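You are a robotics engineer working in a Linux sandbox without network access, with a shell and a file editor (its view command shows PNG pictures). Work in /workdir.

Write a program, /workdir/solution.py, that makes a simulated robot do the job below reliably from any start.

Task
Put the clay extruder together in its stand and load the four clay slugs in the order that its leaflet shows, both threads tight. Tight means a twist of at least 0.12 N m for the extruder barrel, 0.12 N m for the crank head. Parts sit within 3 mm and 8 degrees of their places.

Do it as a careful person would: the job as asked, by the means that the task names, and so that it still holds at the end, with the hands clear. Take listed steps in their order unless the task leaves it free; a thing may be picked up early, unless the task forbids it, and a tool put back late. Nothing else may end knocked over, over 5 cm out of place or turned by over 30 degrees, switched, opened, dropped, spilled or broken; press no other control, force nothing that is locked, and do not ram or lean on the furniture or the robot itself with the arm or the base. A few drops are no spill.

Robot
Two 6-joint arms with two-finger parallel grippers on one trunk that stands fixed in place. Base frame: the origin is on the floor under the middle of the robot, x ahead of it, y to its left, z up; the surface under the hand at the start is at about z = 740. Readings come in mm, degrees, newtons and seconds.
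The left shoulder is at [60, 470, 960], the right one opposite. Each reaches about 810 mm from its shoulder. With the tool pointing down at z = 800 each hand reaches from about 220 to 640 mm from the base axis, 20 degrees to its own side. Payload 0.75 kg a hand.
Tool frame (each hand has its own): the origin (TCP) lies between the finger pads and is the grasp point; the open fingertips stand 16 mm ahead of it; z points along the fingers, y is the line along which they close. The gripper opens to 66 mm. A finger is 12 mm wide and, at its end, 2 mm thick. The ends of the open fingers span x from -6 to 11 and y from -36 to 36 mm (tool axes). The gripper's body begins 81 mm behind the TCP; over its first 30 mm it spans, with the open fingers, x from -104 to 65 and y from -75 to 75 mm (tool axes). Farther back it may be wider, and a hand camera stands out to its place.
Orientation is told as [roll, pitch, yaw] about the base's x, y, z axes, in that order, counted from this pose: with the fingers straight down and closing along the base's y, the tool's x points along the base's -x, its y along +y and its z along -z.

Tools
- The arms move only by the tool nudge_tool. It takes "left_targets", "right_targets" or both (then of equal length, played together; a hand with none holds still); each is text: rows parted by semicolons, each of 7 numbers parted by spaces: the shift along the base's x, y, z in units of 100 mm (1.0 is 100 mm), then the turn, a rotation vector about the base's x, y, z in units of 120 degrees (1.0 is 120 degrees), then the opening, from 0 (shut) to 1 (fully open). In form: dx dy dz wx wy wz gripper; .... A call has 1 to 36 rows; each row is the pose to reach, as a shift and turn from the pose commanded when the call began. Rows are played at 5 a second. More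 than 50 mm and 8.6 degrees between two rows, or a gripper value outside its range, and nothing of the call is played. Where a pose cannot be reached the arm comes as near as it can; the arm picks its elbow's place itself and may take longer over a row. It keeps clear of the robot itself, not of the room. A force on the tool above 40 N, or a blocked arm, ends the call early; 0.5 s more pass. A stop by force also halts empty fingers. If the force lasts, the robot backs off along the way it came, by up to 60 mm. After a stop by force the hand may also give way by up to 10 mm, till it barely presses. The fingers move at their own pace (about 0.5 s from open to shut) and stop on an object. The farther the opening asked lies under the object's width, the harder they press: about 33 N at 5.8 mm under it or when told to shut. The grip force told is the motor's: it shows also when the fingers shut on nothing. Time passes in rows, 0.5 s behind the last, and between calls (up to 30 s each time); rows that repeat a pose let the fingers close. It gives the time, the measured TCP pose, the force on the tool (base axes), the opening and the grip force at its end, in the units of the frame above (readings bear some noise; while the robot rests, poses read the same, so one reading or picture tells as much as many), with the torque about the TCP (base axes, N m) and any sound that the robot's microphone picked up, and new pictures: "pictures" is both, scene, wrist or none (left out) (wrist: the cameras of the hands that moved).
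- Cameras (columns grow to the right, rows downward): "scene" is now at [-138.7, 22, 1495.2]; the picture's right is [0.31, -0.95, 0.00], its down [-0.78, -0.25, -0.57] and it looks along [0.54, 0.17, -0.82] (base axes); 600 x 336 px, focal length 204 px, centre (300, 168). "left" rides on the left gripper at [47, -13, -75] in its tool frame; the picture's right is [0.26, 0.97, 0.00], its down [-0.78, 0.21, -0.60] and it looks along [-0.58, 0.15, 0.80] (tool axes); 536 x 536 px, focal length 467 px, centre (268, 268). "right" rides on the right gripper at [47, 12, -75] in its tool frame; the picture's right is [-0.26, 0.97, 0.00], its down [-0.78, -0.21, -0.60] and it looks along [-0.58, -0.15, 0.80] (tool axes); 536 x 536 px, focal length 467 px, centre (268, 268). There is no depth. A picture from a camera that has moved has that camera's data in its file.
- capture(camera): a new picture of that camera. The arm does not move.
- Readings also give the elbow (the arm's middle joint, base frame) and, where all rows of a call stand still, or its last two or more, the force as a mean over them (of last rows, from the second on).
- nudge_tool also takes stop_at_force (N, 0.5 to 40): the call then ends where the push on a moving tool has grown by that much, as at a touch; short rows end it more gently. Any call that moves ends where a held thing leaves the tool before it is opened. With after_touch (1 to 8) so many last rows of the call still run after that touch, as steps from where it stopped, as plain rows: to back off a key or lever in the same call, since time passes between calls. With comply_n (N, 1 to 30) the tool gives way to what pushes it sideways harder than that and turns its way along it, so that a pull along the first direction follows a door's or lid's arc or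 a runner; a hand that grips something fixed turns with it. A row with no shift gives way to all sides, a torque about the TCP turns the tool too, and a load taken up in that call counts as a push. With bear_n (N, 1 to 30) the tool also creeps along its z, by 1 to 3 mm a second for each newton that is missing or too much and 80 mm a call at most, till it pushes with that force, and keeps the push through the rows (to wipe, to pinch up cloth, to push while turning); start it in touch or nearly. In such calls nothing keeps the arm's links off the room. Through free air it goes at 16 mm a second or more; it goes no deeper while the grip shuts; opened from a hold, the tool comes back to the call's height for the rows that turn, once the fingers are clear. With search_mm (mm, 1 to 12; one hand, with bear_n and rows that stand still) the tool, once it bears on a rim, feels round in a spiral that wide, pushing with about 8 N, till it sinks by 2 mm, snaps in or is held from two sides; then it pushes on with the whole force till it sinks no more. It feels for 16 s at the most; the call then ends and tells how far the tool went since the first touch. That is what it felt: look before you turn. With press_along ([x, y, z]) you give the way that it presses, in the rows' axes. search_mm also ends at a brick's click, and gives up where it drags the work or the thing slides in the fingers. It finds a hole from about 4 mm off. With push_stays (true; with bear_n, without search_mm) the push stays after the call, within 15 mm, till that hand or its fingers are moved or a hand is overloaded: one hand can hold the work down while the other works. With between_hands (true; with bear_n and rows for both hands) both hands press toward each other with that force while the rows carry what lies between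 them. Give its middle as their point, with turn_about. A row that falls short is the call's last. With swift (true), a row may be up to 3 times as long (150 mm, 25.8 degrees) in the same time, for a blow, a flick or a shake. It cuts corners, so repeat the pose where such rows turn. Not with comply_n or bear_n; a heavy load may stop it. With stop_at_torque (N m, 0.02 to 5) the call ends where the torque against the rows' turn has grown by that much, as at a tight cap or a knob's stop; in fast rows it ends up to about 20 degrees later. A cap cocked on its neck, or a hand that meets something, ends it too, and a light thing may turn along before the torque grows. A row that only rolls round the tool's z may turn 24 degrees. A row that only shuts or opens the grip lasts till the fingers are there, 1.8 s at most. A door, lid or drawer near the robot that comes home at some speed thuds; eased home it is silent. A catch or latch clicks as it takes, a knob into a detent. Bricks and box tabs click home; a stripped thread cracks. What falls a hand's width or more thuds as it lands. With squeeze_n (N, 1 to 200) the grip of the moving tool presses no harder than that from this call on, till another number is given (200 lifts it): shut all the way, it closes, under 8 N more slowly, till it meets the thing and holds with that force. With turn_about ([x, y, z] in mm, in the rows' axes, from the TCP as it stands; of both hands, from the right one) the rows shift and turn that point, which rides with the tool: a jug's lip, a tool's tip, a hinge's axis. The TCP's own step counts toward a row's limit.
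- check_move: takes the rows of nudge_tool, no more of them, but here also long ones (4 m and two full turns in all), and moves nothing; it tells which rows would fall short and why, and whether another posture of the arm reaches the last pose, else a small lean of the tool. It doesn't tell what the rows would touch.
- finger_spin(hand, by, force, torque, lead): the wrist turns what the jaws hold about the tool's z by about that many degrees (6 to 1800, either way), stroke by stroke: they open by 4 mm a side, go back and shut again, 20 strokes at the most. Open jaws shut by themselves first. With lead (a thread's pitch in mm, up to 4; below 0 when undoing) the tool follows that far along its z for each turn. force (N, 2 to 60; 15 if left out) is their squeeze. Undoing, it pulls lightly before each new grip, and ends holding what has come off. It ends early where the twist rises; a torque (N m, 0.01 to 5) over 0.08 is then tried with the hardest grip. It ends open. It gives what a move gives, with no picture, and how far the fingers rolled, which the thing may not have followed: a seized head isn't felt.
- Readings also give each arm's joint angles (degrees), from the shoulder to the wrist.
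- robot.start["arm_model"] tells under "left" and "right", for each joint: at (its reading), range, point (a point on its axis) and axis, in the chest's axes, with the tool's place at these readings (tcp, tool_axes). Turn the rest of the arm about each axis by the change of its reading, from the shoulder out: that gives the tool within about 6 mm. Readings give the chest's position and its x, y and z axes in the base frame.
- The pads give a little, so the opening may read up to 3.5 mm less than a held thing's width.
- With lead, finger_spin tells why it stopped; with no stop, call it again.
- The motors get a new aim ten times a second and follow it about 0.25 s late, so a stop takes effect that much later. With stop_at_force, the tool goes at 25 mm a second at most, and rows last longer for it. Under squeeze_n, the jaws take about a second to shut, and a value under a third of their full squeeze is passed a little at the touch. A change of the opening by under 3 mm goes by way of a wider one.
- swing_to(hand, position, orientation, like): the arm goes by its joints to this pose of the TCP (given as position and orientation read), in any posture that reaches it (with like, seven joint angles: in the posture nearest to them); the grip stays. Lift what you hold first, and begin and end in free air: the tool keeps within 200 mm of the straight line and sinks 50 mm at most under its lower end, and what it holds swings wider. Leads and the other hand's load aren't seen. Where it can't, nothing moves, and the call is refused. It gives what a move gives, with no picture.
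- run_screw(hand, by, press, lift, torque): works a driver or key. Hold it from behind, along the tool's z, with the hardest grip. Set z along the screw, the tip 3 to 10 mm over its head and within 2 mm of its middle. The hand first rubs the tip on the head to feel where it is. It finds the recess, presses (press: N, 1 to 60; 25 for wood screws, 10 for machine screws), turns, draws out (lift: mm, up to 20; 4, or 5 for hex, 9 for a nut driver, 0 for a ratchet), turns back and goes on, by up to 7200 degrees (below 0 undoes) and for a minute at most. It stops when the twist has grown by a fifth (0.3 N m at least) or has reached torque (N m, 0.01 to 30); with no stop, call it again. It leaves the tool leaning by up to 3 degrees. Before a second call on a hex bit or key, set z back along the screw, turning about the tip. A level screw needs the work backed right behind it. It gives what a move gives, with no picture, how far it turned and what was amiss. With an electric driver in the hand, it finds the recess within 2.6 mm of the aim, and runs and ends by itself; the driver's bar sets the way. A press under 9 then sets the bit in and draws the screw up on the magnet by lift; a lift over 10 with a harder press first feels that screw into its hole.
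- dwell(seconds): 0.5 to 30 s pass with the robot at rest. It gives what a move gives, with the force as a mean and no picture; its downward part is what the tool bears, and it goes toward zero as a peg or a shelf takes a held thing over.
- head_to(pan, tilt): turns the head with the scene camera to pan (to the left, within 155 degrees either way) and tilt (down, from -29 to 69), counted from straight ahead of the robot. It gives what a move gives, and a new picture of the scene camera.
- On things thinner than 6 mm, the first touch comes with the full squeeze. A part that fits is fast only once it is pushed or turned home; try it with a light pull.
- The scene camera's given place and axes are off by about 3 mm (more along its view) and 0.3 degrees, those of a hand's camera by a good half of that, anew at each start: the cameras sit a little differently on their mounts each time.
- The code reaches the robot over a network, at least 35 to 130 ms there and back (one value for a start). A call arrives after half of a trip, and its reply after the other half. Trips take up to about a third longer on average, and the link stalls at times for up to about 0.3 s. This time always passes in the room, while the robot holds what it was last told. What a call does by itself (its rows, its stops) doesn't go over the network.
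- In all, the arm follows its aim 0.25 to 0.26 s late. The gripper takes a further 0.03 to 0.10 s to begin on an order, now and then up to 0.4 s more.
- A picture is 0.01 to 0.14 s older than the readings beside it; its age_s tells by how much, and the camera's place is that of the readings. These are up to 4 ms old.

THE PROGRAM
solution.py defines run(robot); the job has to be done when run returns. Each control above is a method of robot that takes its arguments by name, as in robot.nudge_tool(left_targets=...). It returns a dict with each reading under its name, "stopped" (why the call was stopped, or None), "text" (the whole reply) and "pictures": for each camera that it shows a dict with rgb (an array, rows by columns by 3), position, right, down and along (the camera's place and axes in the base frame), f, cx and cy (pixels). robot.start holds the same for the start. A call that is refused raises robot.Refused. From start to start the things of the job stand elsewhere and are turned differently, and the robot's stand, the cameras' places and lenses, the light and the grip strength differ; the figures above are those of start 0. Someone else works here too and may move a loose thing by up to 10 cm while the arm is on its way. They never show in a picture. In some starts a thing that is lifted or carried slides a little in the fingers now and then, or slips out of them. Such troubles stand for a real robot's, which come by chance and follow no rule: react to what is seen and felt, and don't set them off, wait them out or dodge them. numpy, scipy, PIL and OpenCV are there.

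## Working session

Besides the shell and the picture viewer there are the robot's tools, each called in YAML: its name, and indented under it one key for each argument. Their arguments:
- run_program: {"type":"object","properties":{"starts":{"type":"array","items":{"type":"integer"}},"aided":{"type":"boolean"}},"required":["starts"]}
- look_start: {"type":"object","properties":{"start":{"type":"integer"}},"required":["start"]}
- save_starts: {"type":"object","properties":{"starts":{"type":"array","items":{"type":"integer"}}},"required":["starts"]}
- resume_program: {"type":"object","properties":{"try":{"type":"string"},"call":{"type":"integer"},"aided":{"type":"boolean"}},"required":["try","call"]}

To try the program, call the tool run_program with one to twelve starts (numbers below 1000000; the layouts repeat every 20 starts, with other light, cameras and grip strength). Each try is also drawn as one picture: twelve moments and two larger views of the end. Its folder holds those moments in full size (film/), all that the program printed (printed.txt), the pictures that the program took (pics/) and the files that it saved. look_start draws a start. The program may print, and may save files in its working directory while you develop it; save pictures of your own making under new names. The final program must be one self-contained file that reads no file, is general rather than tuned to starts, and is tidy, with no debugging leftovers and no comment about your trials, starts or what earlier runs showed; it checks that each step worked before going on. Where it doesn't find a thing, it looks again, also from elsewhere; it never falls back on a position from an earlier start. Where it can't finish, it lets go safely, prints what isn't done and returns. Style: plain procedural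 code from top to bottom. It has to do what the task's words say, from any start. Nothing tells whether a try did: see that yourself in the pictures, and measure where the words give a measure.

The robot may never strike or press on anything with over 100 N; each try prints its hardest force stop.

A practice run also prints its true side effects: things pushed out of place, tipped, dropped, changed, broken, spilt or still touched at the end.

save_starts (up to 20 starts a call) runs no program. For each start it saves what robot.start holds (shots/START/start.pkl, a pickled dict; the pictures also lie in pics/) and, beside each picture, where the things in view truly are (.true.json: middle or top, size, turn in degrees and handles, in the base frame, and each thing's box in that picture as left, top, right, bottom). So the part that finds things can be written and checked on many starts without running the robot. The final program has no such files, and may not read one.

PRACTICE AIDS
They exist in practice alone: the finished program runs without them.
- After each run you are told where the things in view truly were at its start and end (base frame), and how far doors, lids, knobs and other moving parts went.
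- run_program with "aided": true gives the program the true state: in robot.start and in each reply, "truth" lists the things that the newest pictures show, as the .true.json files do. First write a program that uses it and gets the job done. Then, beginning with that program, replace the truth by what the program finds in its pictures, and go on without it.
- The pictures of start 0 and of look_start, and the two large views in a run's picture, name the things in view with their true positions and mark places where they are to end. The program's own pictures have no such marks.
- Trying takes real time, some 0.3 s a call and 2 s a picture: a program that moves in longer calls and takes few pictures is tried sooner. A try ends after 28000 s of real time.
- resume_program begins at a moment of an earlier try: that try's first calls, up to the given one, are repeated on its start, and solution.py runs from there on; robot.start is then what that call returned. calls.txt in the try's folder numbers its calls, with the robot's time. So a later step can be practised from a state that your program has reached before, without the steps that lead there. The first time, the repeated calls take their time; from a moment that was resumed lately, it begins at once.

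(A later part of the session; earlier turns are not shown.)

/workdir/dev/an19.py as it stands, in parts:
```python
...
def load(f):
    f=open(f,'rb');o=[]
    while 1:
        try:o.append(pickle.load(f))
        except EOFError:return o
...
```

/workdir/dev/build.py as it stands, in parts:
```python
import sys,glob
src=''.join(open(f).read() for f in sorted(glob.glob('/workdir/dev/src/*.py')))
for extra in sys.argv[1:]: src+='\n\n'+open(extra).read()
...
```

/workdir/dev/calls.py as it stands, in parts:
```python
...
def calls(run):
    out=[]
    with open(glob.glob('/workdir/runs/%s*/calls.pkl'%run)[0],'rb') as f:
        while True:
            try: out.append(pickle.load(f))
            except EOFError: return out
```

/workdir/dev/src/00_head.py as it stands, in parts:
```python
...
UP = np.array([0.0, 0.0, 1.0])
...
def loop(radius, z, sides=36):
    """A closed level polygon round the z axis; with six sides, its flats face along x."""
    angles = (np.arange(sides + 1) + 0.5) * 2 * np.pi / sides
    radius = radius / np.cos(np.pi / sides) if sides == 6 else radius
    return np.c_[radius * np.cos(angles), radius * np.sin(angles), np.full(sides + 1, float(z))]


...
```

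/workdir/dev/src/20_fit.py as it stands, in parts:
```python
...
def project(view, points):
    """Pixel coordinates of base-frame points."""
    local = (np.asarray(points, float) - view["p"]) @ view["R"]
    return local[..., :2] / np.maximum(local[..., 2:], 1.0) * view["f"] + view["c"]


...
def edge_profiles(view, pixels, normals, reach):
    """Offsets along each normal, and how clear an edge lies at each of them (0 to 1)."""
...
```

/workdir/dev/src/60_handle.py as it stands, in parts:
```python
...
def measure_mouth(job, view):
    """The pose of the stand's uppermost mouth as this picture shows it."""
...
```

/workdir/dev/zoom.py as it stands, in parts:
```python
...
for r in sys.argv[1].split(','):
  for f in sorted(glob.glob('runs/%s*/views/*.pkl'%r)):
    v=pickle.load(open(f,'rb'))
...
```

```bash
cd /workdir; grep " tot \| after \|probe\|stroke\|name" runs/020_start11/log.txt | sed 's/  */ /g; s/\.0,/,/g; s/\.0\]/]/g; s/\[375, -65, /[/g' | cut -c1-200; grep -A6 -B1 "check\|row " runs/020_start11/log.txt | head -20 | cut -c1-600
```

```text
 122 0.0 plan_strokes barrel -> (right 0 (-100.60 205.40))
 283 491.6 [{'name': 'extruder nozzle', 'centre': [791], 'size': [37, 32, 18], 'yaw': -93, 'tilt': 0, 'foot_top_z': [782, 800]}, {'name': 'die disc', 'centre': [788], 'size': [25, 25, 4], 'yaw': -104,
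 283 491.6 tot 994 yaw -210.3 tw 0.03 d6 0.71 op 26.8 noz None [] bar None [] hea None []
 285 493.9 tot 996 yaw -212.5 tw 0.04 d6 0.43 op 26.8 noz None [] bar None [] hea None []
 287 496.3 tot 998 yaw -214.5 tw 0.04 d6 0.42 op 26.8 noz None [] bar None [] hea None []
 289 498.7 tot 1000 yaw -216.5 tw 0.03 d6 0.40 op 26.8 noz None [] bar None [] hea None []
 291 501.0 tot 1002 yaw -218.6 tw 0.01 d6 0.36 op 26.8 noz None [] bar None [] hea None []
 293 503.4 tot 1004 yaw -220.1 tw 0.08 d6 0.92 op 26.8 noz None [] bar None [] hea None []
 295 505.7 tot 1006 yaw -222.6 tw 0.09 d6 0.31 op 26.8 noz None [] bar None [] hea None []
 297 508.1 tot 1008 yaw -224.3 tw 0.10 d6 0.73 op 26.8 noz None [] bar None [] hea None []
 299 510.4 tot 1010 yaw -226.6 tw 0.03 d6 0.40 op 26.8 noz None [] bar None [] hea None []
 301 512.8 tot 1012 yaw -228.5 tw 0.01 d6 0.44 op 26.8 noz None [] bar None [] hea None []
 303 515.1 tot 1014 yaw -230.6 tw 0.02 d6 0.34 op 26.8 noz None [] bar None [] hea None []
 305 517.5 tot 1016 yaw -232.6 tw 0.02 d6 0.37 op 26.8 noz None [] bar None [] hea None []
 307 519.8 tot 1018 yaw -234.4 tw 0.04 d6 0.53 op 26.8 noz None [] bar None [] hea None []
 309 522.2 tot 1020 yaw -236.5 tw 0.03 d6 0.48 op 26.8 noz None [] bar None [] hea None []
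 311 524.5 tot 1022 yaw -238.7 tw 0.03 d6 0.28 op 26.8 noz None [] bar None [] hea None []
 313 526.9 tot 1024 yaw -240.5 tw 0.01 d6 0.50 op 26.8 noz None [] bar None [] hea None []
 315 529.4 tot 1026 yaw -242.5 tw 0.06 d6 0.44 op 26.8 noz None [] bar None [] hea None []
 317 531.8 tot 1028 yaw -244.9 tw 0.03 d6 0.08 op 26.8 noz None [] bar None [] hea None []
 319 534.1 tot 1030 yaw -246.7 tw -0.00 d6 0.28 op 26.8 noz None [] bar None [] hea None []
 321 536.5 tot 1032 yaw -248.5 tw 0.06 d6 0.48 op 26.8 noz None [] bar None [] hea None []
 323 538.9 tot 1034 yaw -250.6 tw 0.09 d6 0.50 op 26.8 noz None [] bar None [] hea None []
 325 541.2 tot 1036 yaw -252.6 tw -0.00 d6 0.30 op 26.8 noz None [] bar None [] hea None []
 327 543.6 tot 1038 yaw -254.5 tw 0.05 d6 0.37 op 26.8 noz None [] bar None [] hea None []
 329 545.9 tot 1040 yaw -256.5 tw 0.08 d6 0.46 op 26.8 noz None [] bar None [] hea None []
 331 548.4 tot 1042 yaw -258.7 tw 0.09 d6 0.25 op 26.8 noz None [] bar None [] hea None []
 333 550.7 tot 1044 yaw -260.2 tw 0.13 d6 0.79 op 26.8 noz None [] bar None [] hea None []
 335 553.0 tot 1046 yaw -262.1 tw 0.12 d6 0.87 op 26.8 noz None [] bar None [] hea None []
 337 555.4 tot 1048 yaw -264.0 tw 0.11 d6 0.93 op 26.8 noz None [] bar None [] hea None []
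 339 557.7 tot 1050 yaw -266.3 tw 0.12 d6 0.59 op 26.8 noz None [] bar None [] hea None []
 341 560.1 tot 1052 yaw -267.9 tw 0.26 d6 1.10 op 26.8 noz None [] bar None [] hea None []
 343 562.5 tot 1054 yaw 89.9 tw 0.20 d6 0.87 op 26.8 noz None [] bar None [] hea None []
 345 564.8 tot 1056 yaw 88.0 tw 0.19 d6 0.92 op 26.8 noz None [] bar None [] hea None []
 347 567.2 tot 1058 yaw 85.8 tw 0.21 d6 0.67 op 26.8 noz None [] bar None [] hea None []
 349 569.5 tot 1060 yaw 84.6 tw 0.28 d6 1.57 op 26.8 noz None [] bar None [] hea None []
 351 571.9 tot 1062 yaw 82.3 tw 0.24 d6 1.21 op 26.8 noz None [] bar None [] hea None []
 353 574.2 tot 1064 yaw 80.4 tw 0.31 d6 1.33 op 26.8 noz None [] bar None [] hea None []
 355 576.6 tot 1066 yaw 79.2 tw 0.43 d6 2.06 op 26.8 noz None [] bar None [] hea None []
 359 583.5 after noz None [] bar None [] hea None []
 382 632.0 plan_strokes crank -> (right 0 (-100.60 205.40))
 572 918.5 tot 1058 yaw -15.7 tw 0.02 d6 0.42 op 32.6 noz None [] bar None [] hea None []
 574 920.8 tot 1060 yaw -17.6 tw 0.01 d6 0.51 op 32.6 noz None [] bar None [] hea None []
 576 923.2 tot 1062 yaw -19.5 tw 0.01 d6 0.60 op 32.6 noz None [] bar None [] hea None []
 578 925.6 tot 1064 yaw -21.9 tw 0.03 d6 0.19 op 32.6 noz None [] bar None [] hea None []
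 580 928.0 tot 1066 yaw -23.6 tw 0.03 d6 0.47 op 32.6 noz None [] bar None [] hea None []
 582 930.4 tot 1068 yaw -25.8 tw 0.04 d6 0.24 op 32.6 noz None [] bar None [] hea None []
 584 932.7 tot 1070 yaw -27.3 tw 0.05 d6 0.73 op 32.6 noz None [] bar None [] hea None []
 586 935.1 tot 1072 yaw -29.6 tw 0.02 d6 0.42 op 32.6 noz None [] bar None [] hea None []
 588 937.5 tot 1074 yaw -31.9 tw 0.05 d6 0.17 op 32.6 noz None [] bar None [] hea None []
 590 939.9 tot 1076 yaw -33.3 tw 0.07 d6 0.83 op 32.6 noz None [] bar None [] hea None []
 592 942.2 tot 1078 yaw -35.5 tw 0.05 d6 0.63 op 32.6 noz None [] bar None [] hea None []
 594 944.6 tot 1080 yaw -37.7 tw 0.06 d6 0.34 op 32.6 noz None [] bar None [] hea None []
 596 947.0 tot 1082 yaw -39.2 tw 0.12 d6 0.89 op 32.6 noz None [] bar None [] hea None []
 598 949.3 tot 1084 yaw -41.3 tw 0.16 d6 0.85 op 32.6 noz None [] bar None [] hea None []
 600 951.7 tot 1086 yaw -43.2 tw 0.17 d6 0.87 op 32.6 noz None [] bar None [] hea None []
 602 954.0 tot 1088 yaw -45.1 tw 0.21 d6 1.00 op 32.6 noz None [] bar None [] hea None []
 604 956.4 tot 1090 yaw -47.4 tw 0.15 d6 0.50 op 32.6 noz None [] bar None [] hea None []
 606 958.8 tot 1092 yaw -48.9 tw 0.21 d6 1.25 op 32.6 noz None [] bar None [] hea None []
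 608 961.1 tot 1094 yaw -51.0 tw 0.23 d6 1.14 op 32.6 noz None [] bar None [] hea None []
 610 963.5 tot 1096 yaw -53.1 tw 0.23 d6 1.01 op 32.6 noz None [] bar None [] hea None []
 612 965.9 tot 1098 yaw -55.1 tw 0.20 d6 0.98 op 32.6 noz None [] bar None [] hea None []
 614 968.2 tot 1100 yaw -56.7 tw 0.26 d6 1.22 op 32.6 noz None [] bar None [] hea None []
 616 970.6 tot 1102 yaw -58.6 tw 0.26 d6 1.42 op 32.6 noz None [] bar None [] hea None []
 618 973.0 tot 1104 yaw -60.7 tw 0.23 d6 1.22 op 32.6 noz None [] bar None [] hea None []
 620 975.3 tot 1106 yaw -62.1 tw 0.42 d6 1.91 op 32.6 noz None [] bar None [] hea None []
 622 977.7 tot 1108 yaw -64.3 tw 0.36 d6 1.67 op 32.6 noz None [] bar None [] hea None []
 624 980.0 tot 1110 yaw -66.2 tw 0.39 d6 1.74 op 32.7 noz None [] bar None [] hea None []
 626 982.4 tot 1112 yaw -68.3 tw 0.40 d6 1.54 op 33.1 noz None [] bar None [] hea None []
 628 985.0 tot 1114 yaw -69.8 tw 0.43 d6 2.16 op 33.1 noz None [] bar None [] hea None []
 632 992.1 after noz None [] bar None [] hea None []
 633 996.7 probe 760 0 0 ['200:body', '200:body', '200:body', '200:body']
 633 996.7 probe 760 0 65 ['240:body', '230:body', '230:body', '230:body']
 633 996.7 probe 760 0 130 ['230:body', '230:body', '230:body', '230:body']
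 633 996.7 probe 760 0 -65 ['230:body', '230:body', '230:body', '230:body']
 633 996.7 probe 760 -16 0 ['180:body', '180:body', '180:body', '180:body']
 633 996.7 probe 760 -16 65 ['230:body', '230:body', '230:body', '230:body']
 633 996.7 probe 760 -16 130 ['270:body', '270:body', '270:body', '270:body']
 633 996.7 probe 760 -16 -65 ['230:body', '230:body', '230:body', '230:body']
 633 996.7 probe 760 16 0 ['250:body', '250:body', '260:body', '260:body']
 633 996.7 probe 760 16 65 ['250:body', '250:body', '250:body', '250:body']
 633 996.7 probe 760 16 130 ['220:body', '220:body', '220:body', '220:body']
 633 996.7 probe 760 16 -65 ['250:body', '250:body', '250:body', '250:body']
 633 996.7 probe 880 0 0 ['every row is in reach', 'every row is in reach', 'every row is in reach', 'every row is in reach']
 633 996.7 probe 880 0 65 ['every row is in reach', 'every row is in reach', 'every row is in reach', 'every row is in reach']
 633 996.7 probe 880 0 130 ['every row is in reach', 'every row is in reach', 'every row is in reach', 'every row is in reach']
 633 996.7 probe 880 0 -65 ['every row is in reach', 'every row is in reach', 'every row is in reach', 'every row is in reach']
 633 996.7 probe 880 -16 0 ['every row is in reach', 'every row is in reach', 'every row is in reach', 'every row is in reach']
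 633 996.7 probe 880 -16 65 ['right hand would fall short: r', 'every row is in reach', 'every row is in reach', 'every row is in reach']
 633 996.7 probe 880 -16 130 ['every row is in reach', 'every row is in reach', 'every row is in reach', 'every row is in reach']
 633 996.7 probe 880 -16 -65 ['every row is in reach', 'every row is in reach', 'every row is in reach', 'every row is in reach']
 633 996.7 probe 880 16 0 ['every row is in reach', 'every row is in reach', 'every row is in reach', 'every row is in reach']
 633 996.7 probe 880 16 65 ['every row is in reach', 'every row is in reach', 'every row is in reach', 'every row is in reach']
 633 996.7 probe 880 16 130 ['every row is in reach', 'every row is in reach', 'every row is in reach', 'every row is in reach']
 633 996.7 probe 880 16 -65 ['every row is in reach', 'every row is in reach', 'every row is in reach', 'every row is in reach']
 633 996.7 probe 980 0 0 ['every row is in reach', 'every row is in reach', 'every row is in reach', 'every row is in reach']
 633 996.7 probe 980 0 65 ['every row is in reach', 'every row is in reach', 'every row is in reach', 'every row is in reach']
 633 996.7 probe 980 0 130 ['every row is in reach', 'every row is in reach', 'every row is in reach', 'every row is in reach']
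 633 996.7 probe 980 0 -65 ['every row is in reach', 'every row is in reach', 'every row is in reach', 'every row is in reach']
 633 996.7 probe 980 -16 0 ['right hand would fall short: r', 'every row is in reach', 'every row is in reach', 'every row is in reach']
 633 996.7 probe 980 -16 65 ['right hand would fall short: r', 'every row is in reach', 'every row is in reach', 'every row is in reach']
 633 996.7 probe 980 -16 130 ['every row is in reach', 'every row is in reach', 'every row is in reach', 'every row is in reach']
 633 996.7 probe 980 -16 -65 ['every row is in reach', 'every row is in reach', 'every row is in reach', 'every row is in reach']
 633 996.7 probe 980 16 0 ['every row is in reach', 'every row is in reach', 'every row is in reach', 'every row is in reach']
 633 996.7 probe 980 16 65 ['every row is in reach', 'every row is in reach', 'every row is in reach', 'every row is in reach']
 633 996.7 probe 980 16 130 ['every row is in reach', 'every row is in reach', 'every row is in reach', 'every row is in reach']
 633 996.7 probe 980 16 -65 ['right hand would fall short: r', 'every row is in reach', 'every row is in reach', 'every row is in reach']
 633  996.7   travel right 5s miss [ 2.  -1.4 -6.6]
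 633  996.7 right hand would fall short: row 14, 15, 16, 17, 18, 19, 20, 21, 22, 23, 24 (row 14: the arm would meet the robot's body; short by 5.0 mm and 0.0 degrees; no clear posture reaches the last pose from here)
 633  996.7 probe 760 0 0 ['200:body', '200:body', '200:body', '200:body']
 633  996.7 probe 760 0 65 ['240:body', '230:body', '230:body', '230:body']
 633  996.7 probe 760 0 130 ['230:body', '230:body', '230:body', '230:body']
 633  996.7 probe 760 0 -65 ['230:body', '230:body', '230:body', '230:body']
 633  996.7 probe 760 -16 0 ['180:body', '180:body', '180:body', '180:body']
 633  996.7 probe 760 -16 65 ['230:body', '230:body', '230:body', '230:body']
--
 633  996.7 probe 760 16 -65 ['250:body', '250:body', '250:body', '250:body']
 633  996.7 probe 880 0 0 ['every row is in reach', 'every row is in reach', 'every row is in reach', 'every row is in reach']
 633  996.7 probe 880 0 65 ['every row is in reach', 'every row is in reach', 'every row is in reach', 'every row is in reach']
 633  996.7 probe 880 0 130 ['every row is in reach', 'every row is in reach', 'every row is in reach', 'every row is in reach']
 633  996.7 probe 880 0 -65 ['every row is in reach', 'every row is in reach', 'every row is in reach', 'every row is in reach']
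 633  996.7 probe 880 -16 0 ['every row is in reach', 'every row is in reach', 'every row is in reach', 'every row is in reach']
 633  996.7 probe 880 -16 65 ['right hand would fall short: r', 'every row is in reach', 'every row is in reach', 'every row is in reach']
 633  996.7 probe 880 -16 130 ['every row is in reach', 'every row is in reach', 'every row is in reach', 'every row is in reach']
 633  996.7 probe 880 -16 -65 ['every row is in reach', 'every row is in reach', 'every row is in reach', 'every row is in reach']
 633  996.7 probe 880 16 0 ['every row is in reach', 'every row is in reach', 'every row is in reach', 'every row is in reach']
 633  996.7 probe 880 16 65 ['every row is in reach', 'every row is in reach', 'every row is in reach', 'every row is in reach']
```

```bash
cd /workdir; ls -t dev | head -40; ls shots | head -50 | tr '\n' ' '; grep -l "plan(" dev/*.py; grep "'name'" runs/020_start11/log.txt | cut -c1-700
```

```text
e2.py
zoom.py
an19.py
e1.py
dbg.py
an18b.py
an18.py
src
an16.py
e4.py
an15.py
e3.py
an14.py
lg.sh
an13.py
an12.py
an11.py
calls.py
ov.py
an10.py
an9.py
t_scene.py
an8.py
an7.py
e_survey.py
build.py
an6.py
an5.py
an4.py
an3.py
an2.py
partfit2.py
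partfit.py
calfit.py
calib.pkl
standfit2.py
fingerfit.py
t.py
shapefit.py
fing.py
0 1 10 11 12 13 14 15 16 17 18 19 2 3 4 5 6 7 8 9 dev/e1.py
dev/e2.py
 283  491.6 [{'name': 'extruder nozzle', 'centre': [375.0, -65.0, 791.0], 'size': [37.0, 32.0, 18.0], 'yaw': -93.0, 'tilt': 0, 'foot_top_z': [782.0, 800.0]}, {'name': 'die disc', 'centre': [375.0, -65.0, 788.0], 'size': [25.0, 25.0, 4.0], 'yaw': -104.0, 'tilt': 0, 'foot_top_z': [786.0, 790.0]}, {'name': 'white clay slug', 'centre': [280.0, -107.0, 747.0], 'size': [19.0, 19.0, 15.0], 'yaw': 89.0, 'tilt': 0, 'foot_top_z': [740.0, 755.0]}, {'name': 'pink clay slug', 'centre': [298.0, 93.0, 747.0], 'size': [19.0, 19.0, 15.0], 'yaw': 103.0, 'tilt': 0, 'foot_top_z': [740.0, 755.0]}, {'name': 'brass piston', 'ce
```

```bash
cd /workdir; ls shots/3 shots/3/pics; cat dev/t_scene.py | head -40; python3 - <<'E'
import json,glob
for s in range(20):
    d={}
    for f in glob.glob('shots/%d/**/*.true.json'%s,recursive=True):
        t=json.load(open(f));t=t if isinstance(t,list) else t.get('things',t)
        for x in t: d[x['name']]=x
    print(s,' '.join('%s(%d,%d)'%(k.split()[0 if 'slug' in k or 'die' in k else 1][:4],*v['centre'][:2]) for k,v in sorted(d.items()) if any(w in k for w in('slug','extruder','piston','crank','disc'))))
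E
```

```text
shots/3:
pics
start.pkl

shots/3/pics:
000_left.json
000_left.png
000_left.true.json
000_right.json
000_right.png
000_right.true.json
000_scene.json
000_scene.png
000_scene.true.json
import sys,pickle,json,glob,time;sys.path.insert(0,'/workdir')
from solution import *
np.set_printoptions(precision=2,suppress=True,linewidth=200)
def truth(s):
    th={}
    for c in ['scene','left','right']:
        for t in json.load(open(f'shots/{s}/pics/000_{c}.true.json'))['things']: th[t['name']]=t
    return th
N={'nozzle':'extruder nozzle','die':'die rest','barrel':'extruder barrel','piston':'brass piston','crank':'crank head',**{c:c+' clay slug' for c in SLUG_COLOURS}}
if __name__=='__main__':
  P=[(s,pickle.load(open(f'runs/007_start{s}/log.pkl','rb'))[1][1]['pictures']['scene']) for s in(2,3,7,12,16,18)]
  P+=[(0,pickle.load(open('runs/006_start0/log.pkl','rb'))[1][93]['r']['pictures']['scene']),(11,pickle.load(open('runs/005_start11/log.pkl','rb'))[1][70]['r']['pictures']['scene'])]
  if len(sys.argv)>1: P=[(s,pickle.load(open(f'shots/{s}/start.pkl','rb'))['pictures']['scene']) for s in range(20)]
  for s,pic in P:
    t=time.time();v=make_view(pic);th=truth(s);st=find_stand(v)
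    if st is None: print(s,'no stand');continue
    lf=find_leaflet(v,st[1])
    print(s,'stand',(st[1]-th['extruder stand']['centre'])[:2],round(heading(st[0][:,0]),1),'leaflet',lf and ((lf[1]-st[1]).round(),round(heading(lf[0][:,0]),1),read_order(v,lf)),'%.1fs'%(time.time()-t))
    if lf is None or len(sys.argv)>1: continue
    job=dict(area=work_area(st,lf));cover(v,STAND,*st,0) if 0 else 0;out=''
    for n in ('barrel','crank'):
        c=spot(job,v,n);out+=' '+n+':'
        for sc,p in c[:3]:
            d={k:np.linalg.norm(p[:2]-x['centre'][:2]) for k,x in th.items() if k!='die disc'};k=min(d,key=d.get)
            out+=' %.2f%s'%(sc,'(%d)'%d[k] if k==N[n] and d[k]<20 else '[%s]'%k.split()[-1] if d[k]<45 else '?')
    cl=clutter(job,v);print('  ',out,len(cl),[(c[:2]-st[1][:2],c[3:5]) for c in cl if c[3]>0],'%.1fs'%(time.time()-t))
0 blac(413,156) head(485,137) die(497,-235) barr(552,-161) leaf(696,1) nozz(539,13) stan(425,-15) purp(379,-153) whit(370,121)
1 blac(310,-76) pist(310,95) head(513,129) die(482,-169) barr(254,104) nozz(527,-43) stan(425,-15) pink(538,204) purp(343,-152) whit(411,117)
2 blac(385,292) pist(413,-71) head(350,110) die(573,-113) barr(351,-195) nozz(534,231) stan(475,85) pink(302,240) purp(424,252) whit(453,204)
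3 pist(526,121) head(456,142) die(402,-212) barr(384,6) nozz(605,-53) stan(475,-15) whit(615,21)
4 blac(353,189) pist(403,-155) head(459,239) die(474,-81) barr(298,55) nozz(289,-39) stan(425,85) pink(543,40) purp(276,276) whit(248,113)
5 blac(333,157) pist(518,70) head(498,-181) die(336,-91) barr(238,74) nozz(531,5) stan(425,35) pink(320,2) purp(490,170) whit(405,-122)
6 blac(383,-14) pist(423,-124) head(440,178) die(490,-130) barr(515,191) nozz(442,-216) stan(475,35) pink(554,-85) purp(368,71) whit(333,12)
7 blac(559,335) pist(248,49) head(516,269) die(392,-37) barr(489,-67) nozz(298,185) stan(425,135) pink(453,19) purp(444,245) whit(278,128)
8 blac(226,144) pist(318,-143) head(425,119) die(448,-144) barr(318,116) nozz(449,-240) stan(375,-15) pink(238,15) purp(374,-124)
9 pist(336,30) head(421,242) die(540,-14) barr(341,-25) nozz(538,118) stan(425,85) pink(262,217) whit(268,174)
10 blac(332,82) pist(360,-188) head(523,206) die(350,-107) barr(449,207) nozz(531,7) stan(425,85) pink(368,300) purp(299,141)
11 pist(490,-177) head(489,43) die(311,-198) barr(417,118) leaf(666,-114) nozz(492,-127) stan(375,-65) pink(298,93) purp(279,29)
12 pist(455,-61) head(377,257) barr(464,-3) leaf(619,68) nozz(445,-150) stan(375,85) pink(359,-28)
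13 blac(512,293) pist(475,-29) head(422,223) die(299,-44) barr(533,-19) nozz(333,-184) stan(425,85) pink(399,-101) purp(536,43) whit(539,174)
14 blac(450,129) pist(548,-89) head(314,55) die(381,-200) barr(307,-176) nozz(460,-272) stan(425,-15) pink(320,-34) purp(410,134)
15 blac(548,-34) pist(369,78) head(439,62) barr(552,-388) leaf(722,-113) nozz(273,90) stan(425,-115) purp(519,-133) whit(447,-5)
16 blac(580,99) pist(364,-148) head(369,326) die(519,-127) barr(371,21) leaf(736,31) nozz(572,-33) stan(475,85) pink(337,83) purp(577,53)
17 blac(460,117) head(415,123) die(380,-232) barr(528,-93) nozz(284,-110) stan(425,-15) pink(334,46) purp(519,-51) whit(478,200)
18 blac(499,194) pist(361,-126) head(555,225) die(606,-36) barr(395,-236) nozz(549,-183) stan(475,35) purp(370,-64) whit(408,191)
19 blac(412,207) pist(405,-34) head(413,312) die(434,-112) barr(349,-110) nozz(520,-43) stan(425,85) purp(334,310) whit(263,-100)
```

```bash
cd /workdir; cat > dev/an20.py <<'E'
import pickle,numpy as np,sys,glob
exec(open('dev/src/00_head.py').read())
def load(f):
    f=open(f,'rb');o=[]
    while 1:
        try:o.append(pickle.load(f))
        except EOFError:return o
for r in sys.argv[1:]:
    C=load('runs/%s/calls.pkl'%r);out=[];print(r)
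    for c in C:
        if 25<c['op']<36 and not c['load'] and c['rows'] in(1,2,4) and c['read'][1][2]>840:
            z=c['read'][0][:,2];tw=np.array(c['T'])@z;lag=(c['qc'][5]-c['qr'][5]-.3)*.25
            out.append(('(%.0f)' if c['rows']==4 else '%.0f')%(100*(-tw+lag)/2/-z[2]))
        elif out:
            if len(out)>3: print('  ',' '.join(out))
            out=[]
E
python3 dev/an20.py 019_start3 019_start2 019_start11
cat > dev/an21.py <<'E'
import sys,glob,pickle,cv2,numpy as np
np.set_printoptions(precision=1,suppress=True,linewidth=200)
for f in sorted(glob.glob('dev/src/*.py')): exec(open(f).read())
for r in sys.argv[1:]:
  for f in sorted(glob.glob('runs/%s*/views/*.pkl'%r)):
    v=pickle.load(open(f,'rb'))
    if 'down' in v['who'] and 'die' not in v['who']:
        v['smooth']=cv2.GaussianBlur(v['rgb'].astype(np.float32),(0,0),.6)
        job=dict(stand=v['stand'],seats=dict(nozzle=(np.eye(3),UP*42),barrel=(np.eye(3),UP*50.5)))
        R,p=measure_mouth(job,v);o=[]
        for d in range(4,90,4):
            ring=loop(10,-d)@R.T+p;px=project(v,ring);n=px-px.mean(0);n/=np.linalg.norm(n,axis=1)[:,None]
            off,clear=edge_profiles(v,px,n,3);o.append('%2.0f'%(10*(clear*(abs(off)<.7)).max(1).mean()))
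        print(f.split('/')[1][4:].ljust(8),v['who'].ljust(12),(v['p']-p),' '.join(o))
print(' '*40,' '.join('%2d'%d for d in range(4,90,4)))
E
python3 dev/an21.py 019_start3 019_start2 019_start11
```

```text
019_start3
   -1 4 4 -0 4 3 1 1 -1 0 -4 -2 2 3 -1 2 5 7
   -2 4 11 9 7 8 0 3 2 3 -1 3 8 1 4 4 6 4
   -7 6 1 3 2 2 2 -5 1 2 -2 -1 -1 2 -0 4 6 5
   -4 1 2 1 4 1 3 1 2 1 -6 -1 -1 1 4 -1 6 -0
   -2 4 3 4 3 1 -2 4 -3 2 -4 -4 3 4 2 -3 2 3
   -1 -3 2 -2 -0 -2 1 -3 -4 -7 2 0 -3 1 1 5 1 -4
   -1 1 0 -1 -3 -0 1 2 -2 -4 2 -4 -3 8 5 3 6 4
   -4 4 -1 -5 -0 -0 6 -6 -2 3 -1 -0 7 4 2 9 9 12
   -2 2 13 (10) 22 (16) 13 (12) 52 (46)
   -8 -6 -1 -6 2 3 5 2 9 1 -6 4 -1 -2 3 -3 -2 9 7 12
   -2 10 7 7 13 (16) 11
   -3 1 8 -2 9 11 6 -1 -7 12 1 -5 5 -4 -9 -6 -5 -5 -4 -2
   -8 -2 14 (12) 8 10 13 (12) 15
   -3 6 -8 1 2 9 7 -1 4 -2 -7 -4 -7 -7 1 3 -3 -0 -3 -2
   2 12 7 3 8 9 12
   -7 -1 -1 -1 5 -2 -4 -2 -5 -3 8 -1 -4 -2 -1 9 -4 -1 7 (7) 4
   2 -1 6 7 13 (9) 14 (14)
   0 -2 -1 -4 4 2 -1 -8 -2 4 -3 -0 2 2 -1 -1 5 -4 4 -2
   2 11 3 6 12 12 (10) 11 (6)
   -5 -6 3 3 3 1 8 2 -5 10 -6 3 4 -6 -5 -9 -10 -6 -4 0
   1 6 4 10 (7) 24 (26)
019_start2
   -7 0 6 10 3 8 7 8 9 6 7 6 4 6 5 5 7 4 3 6 7 7 4 5 7 9 12 (8) 5 2 5 8 8 10 (10) 6 (3) 8 5 5 6 (4) 3 3
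   -5 1 6 3 2 8 6 9 4 1 7 5 9 6 9 3 4 0 6 3 5 4 2 4 7 1 3 8 6 2 2 -1 7 (3) 3 3 3 5 5 6 3
   -9 6 1 6 2 4 2 6 4 4 4 8 9 (4) 3 7 5 8 3 6 5 0 2 2 4 3 1 -1 3 -0 1 9 (3) 8 (4) 2 5 4 4 4 4 5 3
   -1 -0 6 8 6 0 1 4 1 2 3 -0 5 7 0 11 (12) 10 (7) 18 (18)
   -4 6 5 6 -0 4 4 1 7 (3) 1 5 -1 6 -0 6 4 4 6 (-3) 2 7 2
   -4 -0 2 6 2 5 4 1 4 1 1 -3 1 1 -0 4 3 2 2 6 2 0 -0 4 (-1)
   -3 3 0 6 4 4 3 3 5 0 3 5 7 (4) 1 2 0 2 0 0 2 3 4 3 5
   -5 -3 -0 -1 2 -1 0 2 -1 -1 3 2 2 -2 -2 2 1 -0 -3 2 -3 -4 -0 0 2
   -10 1 1 3 2 2 4 0 3 -0 4 4 2 2 2 -2 2 5 -2 -1 2 4 1 3
   -5 6 4 1 0 2 -2 2 4 5 4 4 5 -2 0 1 4 -2 -0 0 -1 2 4 -4
   -6 -0 9 (5) 11 (11) 13 (14)
019_start11
   -3 1 2 1 6 5 3 6 1 1 2 2 2 1 1 -0 1 4 3 (-6) 1 5 3 10 6 5 9 6 1 1 5 2 1 4 3 2 5 3 7 5 -3
   -0 5 5 7 4 5 7 11 1 4 6 3 4 6 6 4 -2 4 6 5 10 12 (9) 2 9 1 9 6 6 5 4 2 1 4 6 9 3 3 5 4 8 (3)
   -1 -3 4 9 8 6 7 3 5 3 8 3 1 0 7 2 2 2 9 6 8 1 9 3 6 10 14 3 10 (6) 9 6 3 5 4 8 6 8 11 2 4
   -2 6 6 4 6 7 3 2 9 8 4 12 9 5 9 20 (13) 16 (13) 22 (20) 23 (21)
start3   purple down  [  0.1  -0.7 144.7]  1  1  1  1  1  0  1  0  0  0  0  0  0  0  0  0  0  0  0  0  0  0
start3   white down   [  1.2  -1.4 136. ]  1  1  0  1  0  0  0  0  1  2  3  5  7  6  3  4  5  4  3  3  3  4
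start3   pink down    [  0.8  -0.2 140.9]  2  2  2  1  0  2  5  4  4  4  3  3  4  6  5  4  3  3  4  3  3  2
start3   black down   [  1.    0.6 141. ]  2  1  1  1  1  0  0  0  0  0  0  0  0  0  0  0  0  0  0  0  0  0
start3   piston down  [  1.8  -1.5 138.2]  3  5  4  7  7  1  3  4  3  3  3  5  4  3  2  3  4  3  4  3  2  2
start2   purple down  [  0.9  -1.1 140.6]  3  3  2  0  1  1  0  0  0  0  0  0  2  3  4  3  4  4  2  2  2  3
start2   white down   [  0.5  -0.8 139.9]  1  1  0  0  1  0  0  0  0  4  6  5  4  2  0  2  4  5  5  4  5  4
start2   pink down    [ -0.2  -1.  136.2]  3  4  3  0  0  0  3  6  2  2  4  2  3  8  8  2  0  1  2  2  1  1
start2   black down   [  0.6  -0.3 140.9]  3  2  3  2  4  6  2  1  2  3  2  1  2  3  4  3  4  2  2  1  1  1
start2   piston down  [  0.3  -0.6 138.7]  5  5  4  2  4  4  2  2  4  5  3  5  4  3  2  2  2  2  2  1  1  1
start11  purple down  [  0.6   2.1 141.4]  1  1  1  1  0  0  0  0  0  0  0  0  0  0  0  0  0  0  0  0  0  0
start11  white down   [  1.8   2.5 142. ]  1  2  1  0  0  0  0  0  2  4  4  2  1  0  1  2  4  6  6  5  4  4
start11  pink down    [  1.2   2.1 141.8]  2  2  2  1  0  3  4  6  5  1  2  2  3  3  4  4  3  3  3  3  2  2
                                          4  8 12 16 20 24 28 32 36 40 44 48 52 56 60 64 68 72 76 80 84 88
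```

```bash
cd /workdir && ls dev dev/src && wc -l dev/src/*.py && cat dev/src/00_head.py dev/src/10_parts.py
```

```text
dev:
an1.py
an10.py
an11.py
an12.py
an13.py
an14.py
an15.py
an16.py
an18.py
an18b.py
an19.py
an2.py
an20.py
an21.py
an3.py
an4.py
an5.py
an6.py
an7.py
an8.py
an9.py
build.py
calfit.py
calib.pkl
calls.py
crop.py
dbg.py
e1.py
e2.py
e3.py
e4.py
e_survey.py
exp1.py
exp2.py
exp3.py
fing.py
fingerfit.py
kin.py
lg.sh
mont.py
ov.py
partfit.py
partfit2.py
plot.py
shapefit.py
show.py
src
standfit.py
standfit2.py
standposes.pkl
t.py
t_scene.py
table.py
vis0.py
zoom.py

dev/src:
00_head.py
10_parts.py
20_fit.py
25_spot.py
30_arm.py
35_clear.py
40_see.py
50_find.py
60_handle.py
70_screw.py
   95 dev/src/00_head.py
   52 dev/src/10_parts.py
  137 dev/src/20_fit.py
  134 dev/src/25_spot.py
  171 dev/src/30_arm.py
   96 dev/src/35_clear.py
  126 dev/src/40_see.py
   82 dev/src/50_find.py
  177 dev/src/60_handle.py
   76 dev/src/70_screw.py
 1146 total
"""Put the clay extruder together in its stand, load the slugs, and tighten both threads.

Lengths are in mm and angles in degrees. A pose is a rotation matrix R and a position p.
The arms are soft and their readings are off, so every target is measured with the hand's own
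camera, by fitting the known shapes to its picture, and the hand is then steered to it in small steps.
"""
import itertools

import cv2
import numpy as np
from scipy.spatial import ConvexHull
from scipy.spatial.transform import Rotation

TABLE = 740.0
UP = np.array([0.0, 0.0, 1.0])
DOWN = np.diag([-1.0, 1.0, -1.0])


class Trouble(Exception):
    """A step did not work."""


# ---------------------------------------------------------------- geometry

def turn(vector):
    """The rotation matrix of a rotation vector."""
    return cv2.Rodrigues(np.radians(np.asarray(vector, float)))[0]


def turn_of(matrix):
    """The rotation vector of a rotation matrix."""
    return Rotation.from_matrix(matrix).as_rotvec(degrees=True)


def heading(vector):
    return np.degrees(np.arctan2(vector[1], vector[0]))


def lean(R):
    """The angle between a frame's z axis and the vertical."""
    return np.degrees(np.arccos(np.clip(R[2, 2], -1, 1)))


def wrapped(angle, period=360.0):
    return (angle + period / 2) % period - period / 2


def pointing(yaw, tilt):
    """A tool orientation: fingers down, swung forward by tilt, then turned about the vertical by yaw."""
    return turn(UP * yaw) @ turn([0, -tilt, 0]) @ DOWN


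def loop(radius, z, sides=36):
    """A closed level polygon round the z axis; with six sides, its flats face along x."""
    angles = (np.arange(sides + 1) + 0.5) * 2 * np.pi / sides
    radius = radius / np.cos(np.pi / sides) if sides == 6 else radius
    return np.c_[radius * np.cos(angles), radius * np.sin(angles), np.full(sides + 1, float(z))]


def lathe(profile, sides=36):
    """The corners of a convex solid with this profile of (radius, height) pairs."""
    return np.vstack([loop(radius, z, sides)[:-1] for radius, z in profile])


def cylinder(radius, low, high, bevel=0.0, sides=36):
    """The corners of an upright cylinder or prism with bevelled ends."""
    return lathe([(radius - bevel, low), (radius, low + bevel), (radius, high - bevel), (radius - bevel, high)], sides)


def box(low, high, bevel=0.0):
    """The corners of a box with bevelled edges."""
    signs = np.array(list(itertools.product((-1, 1), repeat=3)))
    middle, half = (np.array(high) + low) / 2, (np.array(high) - low) / 2
    return np.vstack([middle + signs * (half - bevel + bevel * axis) for axis in np.eye(3)])


def make_shape(solids, creases=(), sunk=0.0):
    """A shape: convex solids, and lines on them that show as edges, up to `sunk` below their tops."""
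    lowered = [np.c_[points[:, :2], np.minimum(points[:, 2], points[:, 2].max() - sunk)] for points in solids]
    planes = [np.unique(ConvexHull(points).equations.round(4), axis=0) for points in lowered]
    return dict(solids=list(solids), creases=list(creases), planes=planes)


def placed(shape, R, p):
    return dict(solids=[points @ R.T + p for points in shape["solids"]],
                creases=[points @ R.T + p for points in shape["creases"]],
                planes=[np.c_[planes[:, :3] @ R.T, planes[:, 3] - planes[:, :3] @ R.T @ p] for planes in shape["planes"]])


def raised(shape, z):
    return placed(shape, np.eye(3), UP * z)


def joined(shapes):
    return {key: [item for shape in shapes for item in shape[key]] for key in ("solids", "creases", "planes")}


# ---------------------------------------------------------------- the things of the job

STAND = make_shape([box([-54.6, -75, -1.1], [54.6, 75, 13.9], 1.4), lathe([(23.1, 35.8), (23.1, 50.75)], 6),
                    box([22, -14, 13], [46.6, 14, 51], 2)],
                   [loop(17.85, 50.75, 6), loop(16.4, 49.6, 6), loop(23.1, 50.75, 6)], 1.6)
NOZZLE = make_shape([cylinder(16, 0, 18, 0.9, 6)], [loop(13.15, 16.7), loop(14.4, 18)], 1.5)
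DIE = make_shape([cylinder(12.3, 0, 4, 0.7)], [loop(2.7, 4, 4)], 0.5)
BARREL = make_shape([cylinder(12.6, 0, 85, 0.9), cylinder(14.7, 50.2, 68.6)], [loop(10.9, 85), loop(14.7, 68.6)], 1.0)
SLUG = make_shape([lathe([(9.2, 0), (9.5, 0.3), (9.5, 13.3), (7.8, 15)])], [loop(9.4, 13.4)], 1.2)
PISTON = make_shape([cylinder(9.6, 0, 16, 1.0)], [loop(8.7, 16)], 1.2)
CRANK = make_shape([cylinder(17, 0, 18.2, 1.0), cylinder(3.95, 17, 70, 0, 16), cylinder(6.4, 66.4, 79.4, 0.8, 20)]
                   + [cylinder(*size)[:, [0, 2, 1]] + UP * 73 for size in
                      ((2.65, -30, 30, 0, 12), (4.8, 27.6, 37, 1, 16), (4.8, -37, -27.6, 1, 16))])

# The leaflet's frame has its origin in the middle of its foot. A place on it is (0, to the left, up the page).
PAGE = turn([0, 30, 0])
LEAFLET = make_shape([box([0, -210, 2], [1, 210, 305]) @ PAGE.T],
                     [np.array([[0, -106, 17], [0, -197, 17], [0, -197, 84], [0, -106, 84], [0, -106, 17]]) @ PAGE.T])
SLUG_ICONS = [(0, left, 175) for left in (110, 10, -90, -190)]

# Colours as tints: the logarithms of red to green, blue to green and brightness, against the background.
TINTS = dict(purple=(0.24, 0.73, -0.2), pink=(0.8, 0.5, -0.12), white=(0.09, 0.08, 0.3), black=(0, 0.03, -0.5),
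             brass=(0.21, -0.47, -0.22), blue=(-0.48, 0.52, -0.4), brown=(0.31, -0.08, -0.33), teal=(-0.09, 0.06, -0.07))
SLUG_COLOURS = ("purple", "white", "pink", "black")

# What else may stand about: something small, and the neighbours' leaflets on both sides of the job's own.
SMALL_THING = make_shape([cylinder(13, 0, 17, 0, 8)])
NEIGHBOURS = make_shape([box([0, y, 0], [60, y + 500, 305]) @ PAGE.T for y in (-780, 280)])

# marks: what shows from afar, as (colour or None for any, height, radius, weight).
# grip: the height on the part that goes between the pads, and where that lies in the tool's frame (x, z).
# twist: the same for screwing the part in. width: its width at the grip. squeeze and weight are in N.
# period: the pads may close along the part's x axis and at every multiple of this angle from it; 0 for any angle.
# rest, seat: the height of its foot over the table when it is put in, and when it is screwed home.
PARTS = {
    "nozzle": dict(shape=NOZZLE, height=18, width=32, grip=(10, 3, 16), period=60, squeeze=30, weight=0.2, rest=42,
                   marks=[("blue", 11, 18, 1.0)]),
    "die": dict(shape=DIE, height=4, width=24.6, grip=(-0.3, 3, 16), period=0, squeeze=15, weight=0.1, rest=46,
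                marks=[("brown", 3, 26, 1.6)]),
    "barrel": dict(shape=BARREL, height=85, width=25.2, grip=(24, 3, 10), twist=(59, 0, 5), period=0, squeeze=35,
                   weight=0.4, rest=55.5, seat=50.5,
                   marks=[("black", 55, 14, 0.7), (None, 84, 12, 0.3), (None, 8, 13, 0.5), (None, -25, 10, -0.3)]),
    "piston": dict(shape=PISTON, height=16, width=19.2, grip=(8.5, 3, 16), period=0, squeeze=20, weight=0.3,
                   marks=[("brass", 9, 11, 1.0)]),
    "crank": dict(shape=CRANK, height=79, width=34, grip=(10, 3, 11), twist=(9, 0, 11), period=180, squeeze=35,
                  weight=0.5, rest=131, seat=126,
                  marks=[("blue", 9, 18, 0.8), (None, 45, 5, 0.5), (None, 73, 8, 0.3)]),
}
PARTS.update({colour: dict(shape=SLUG, height=15, width=19, grip=(8, 3, 16), period=0, squeeze=12, weight=0.1,
                           marks=[(colour, 9, 11, 1.0)]) for colour in SLUG_COLOURS})
```

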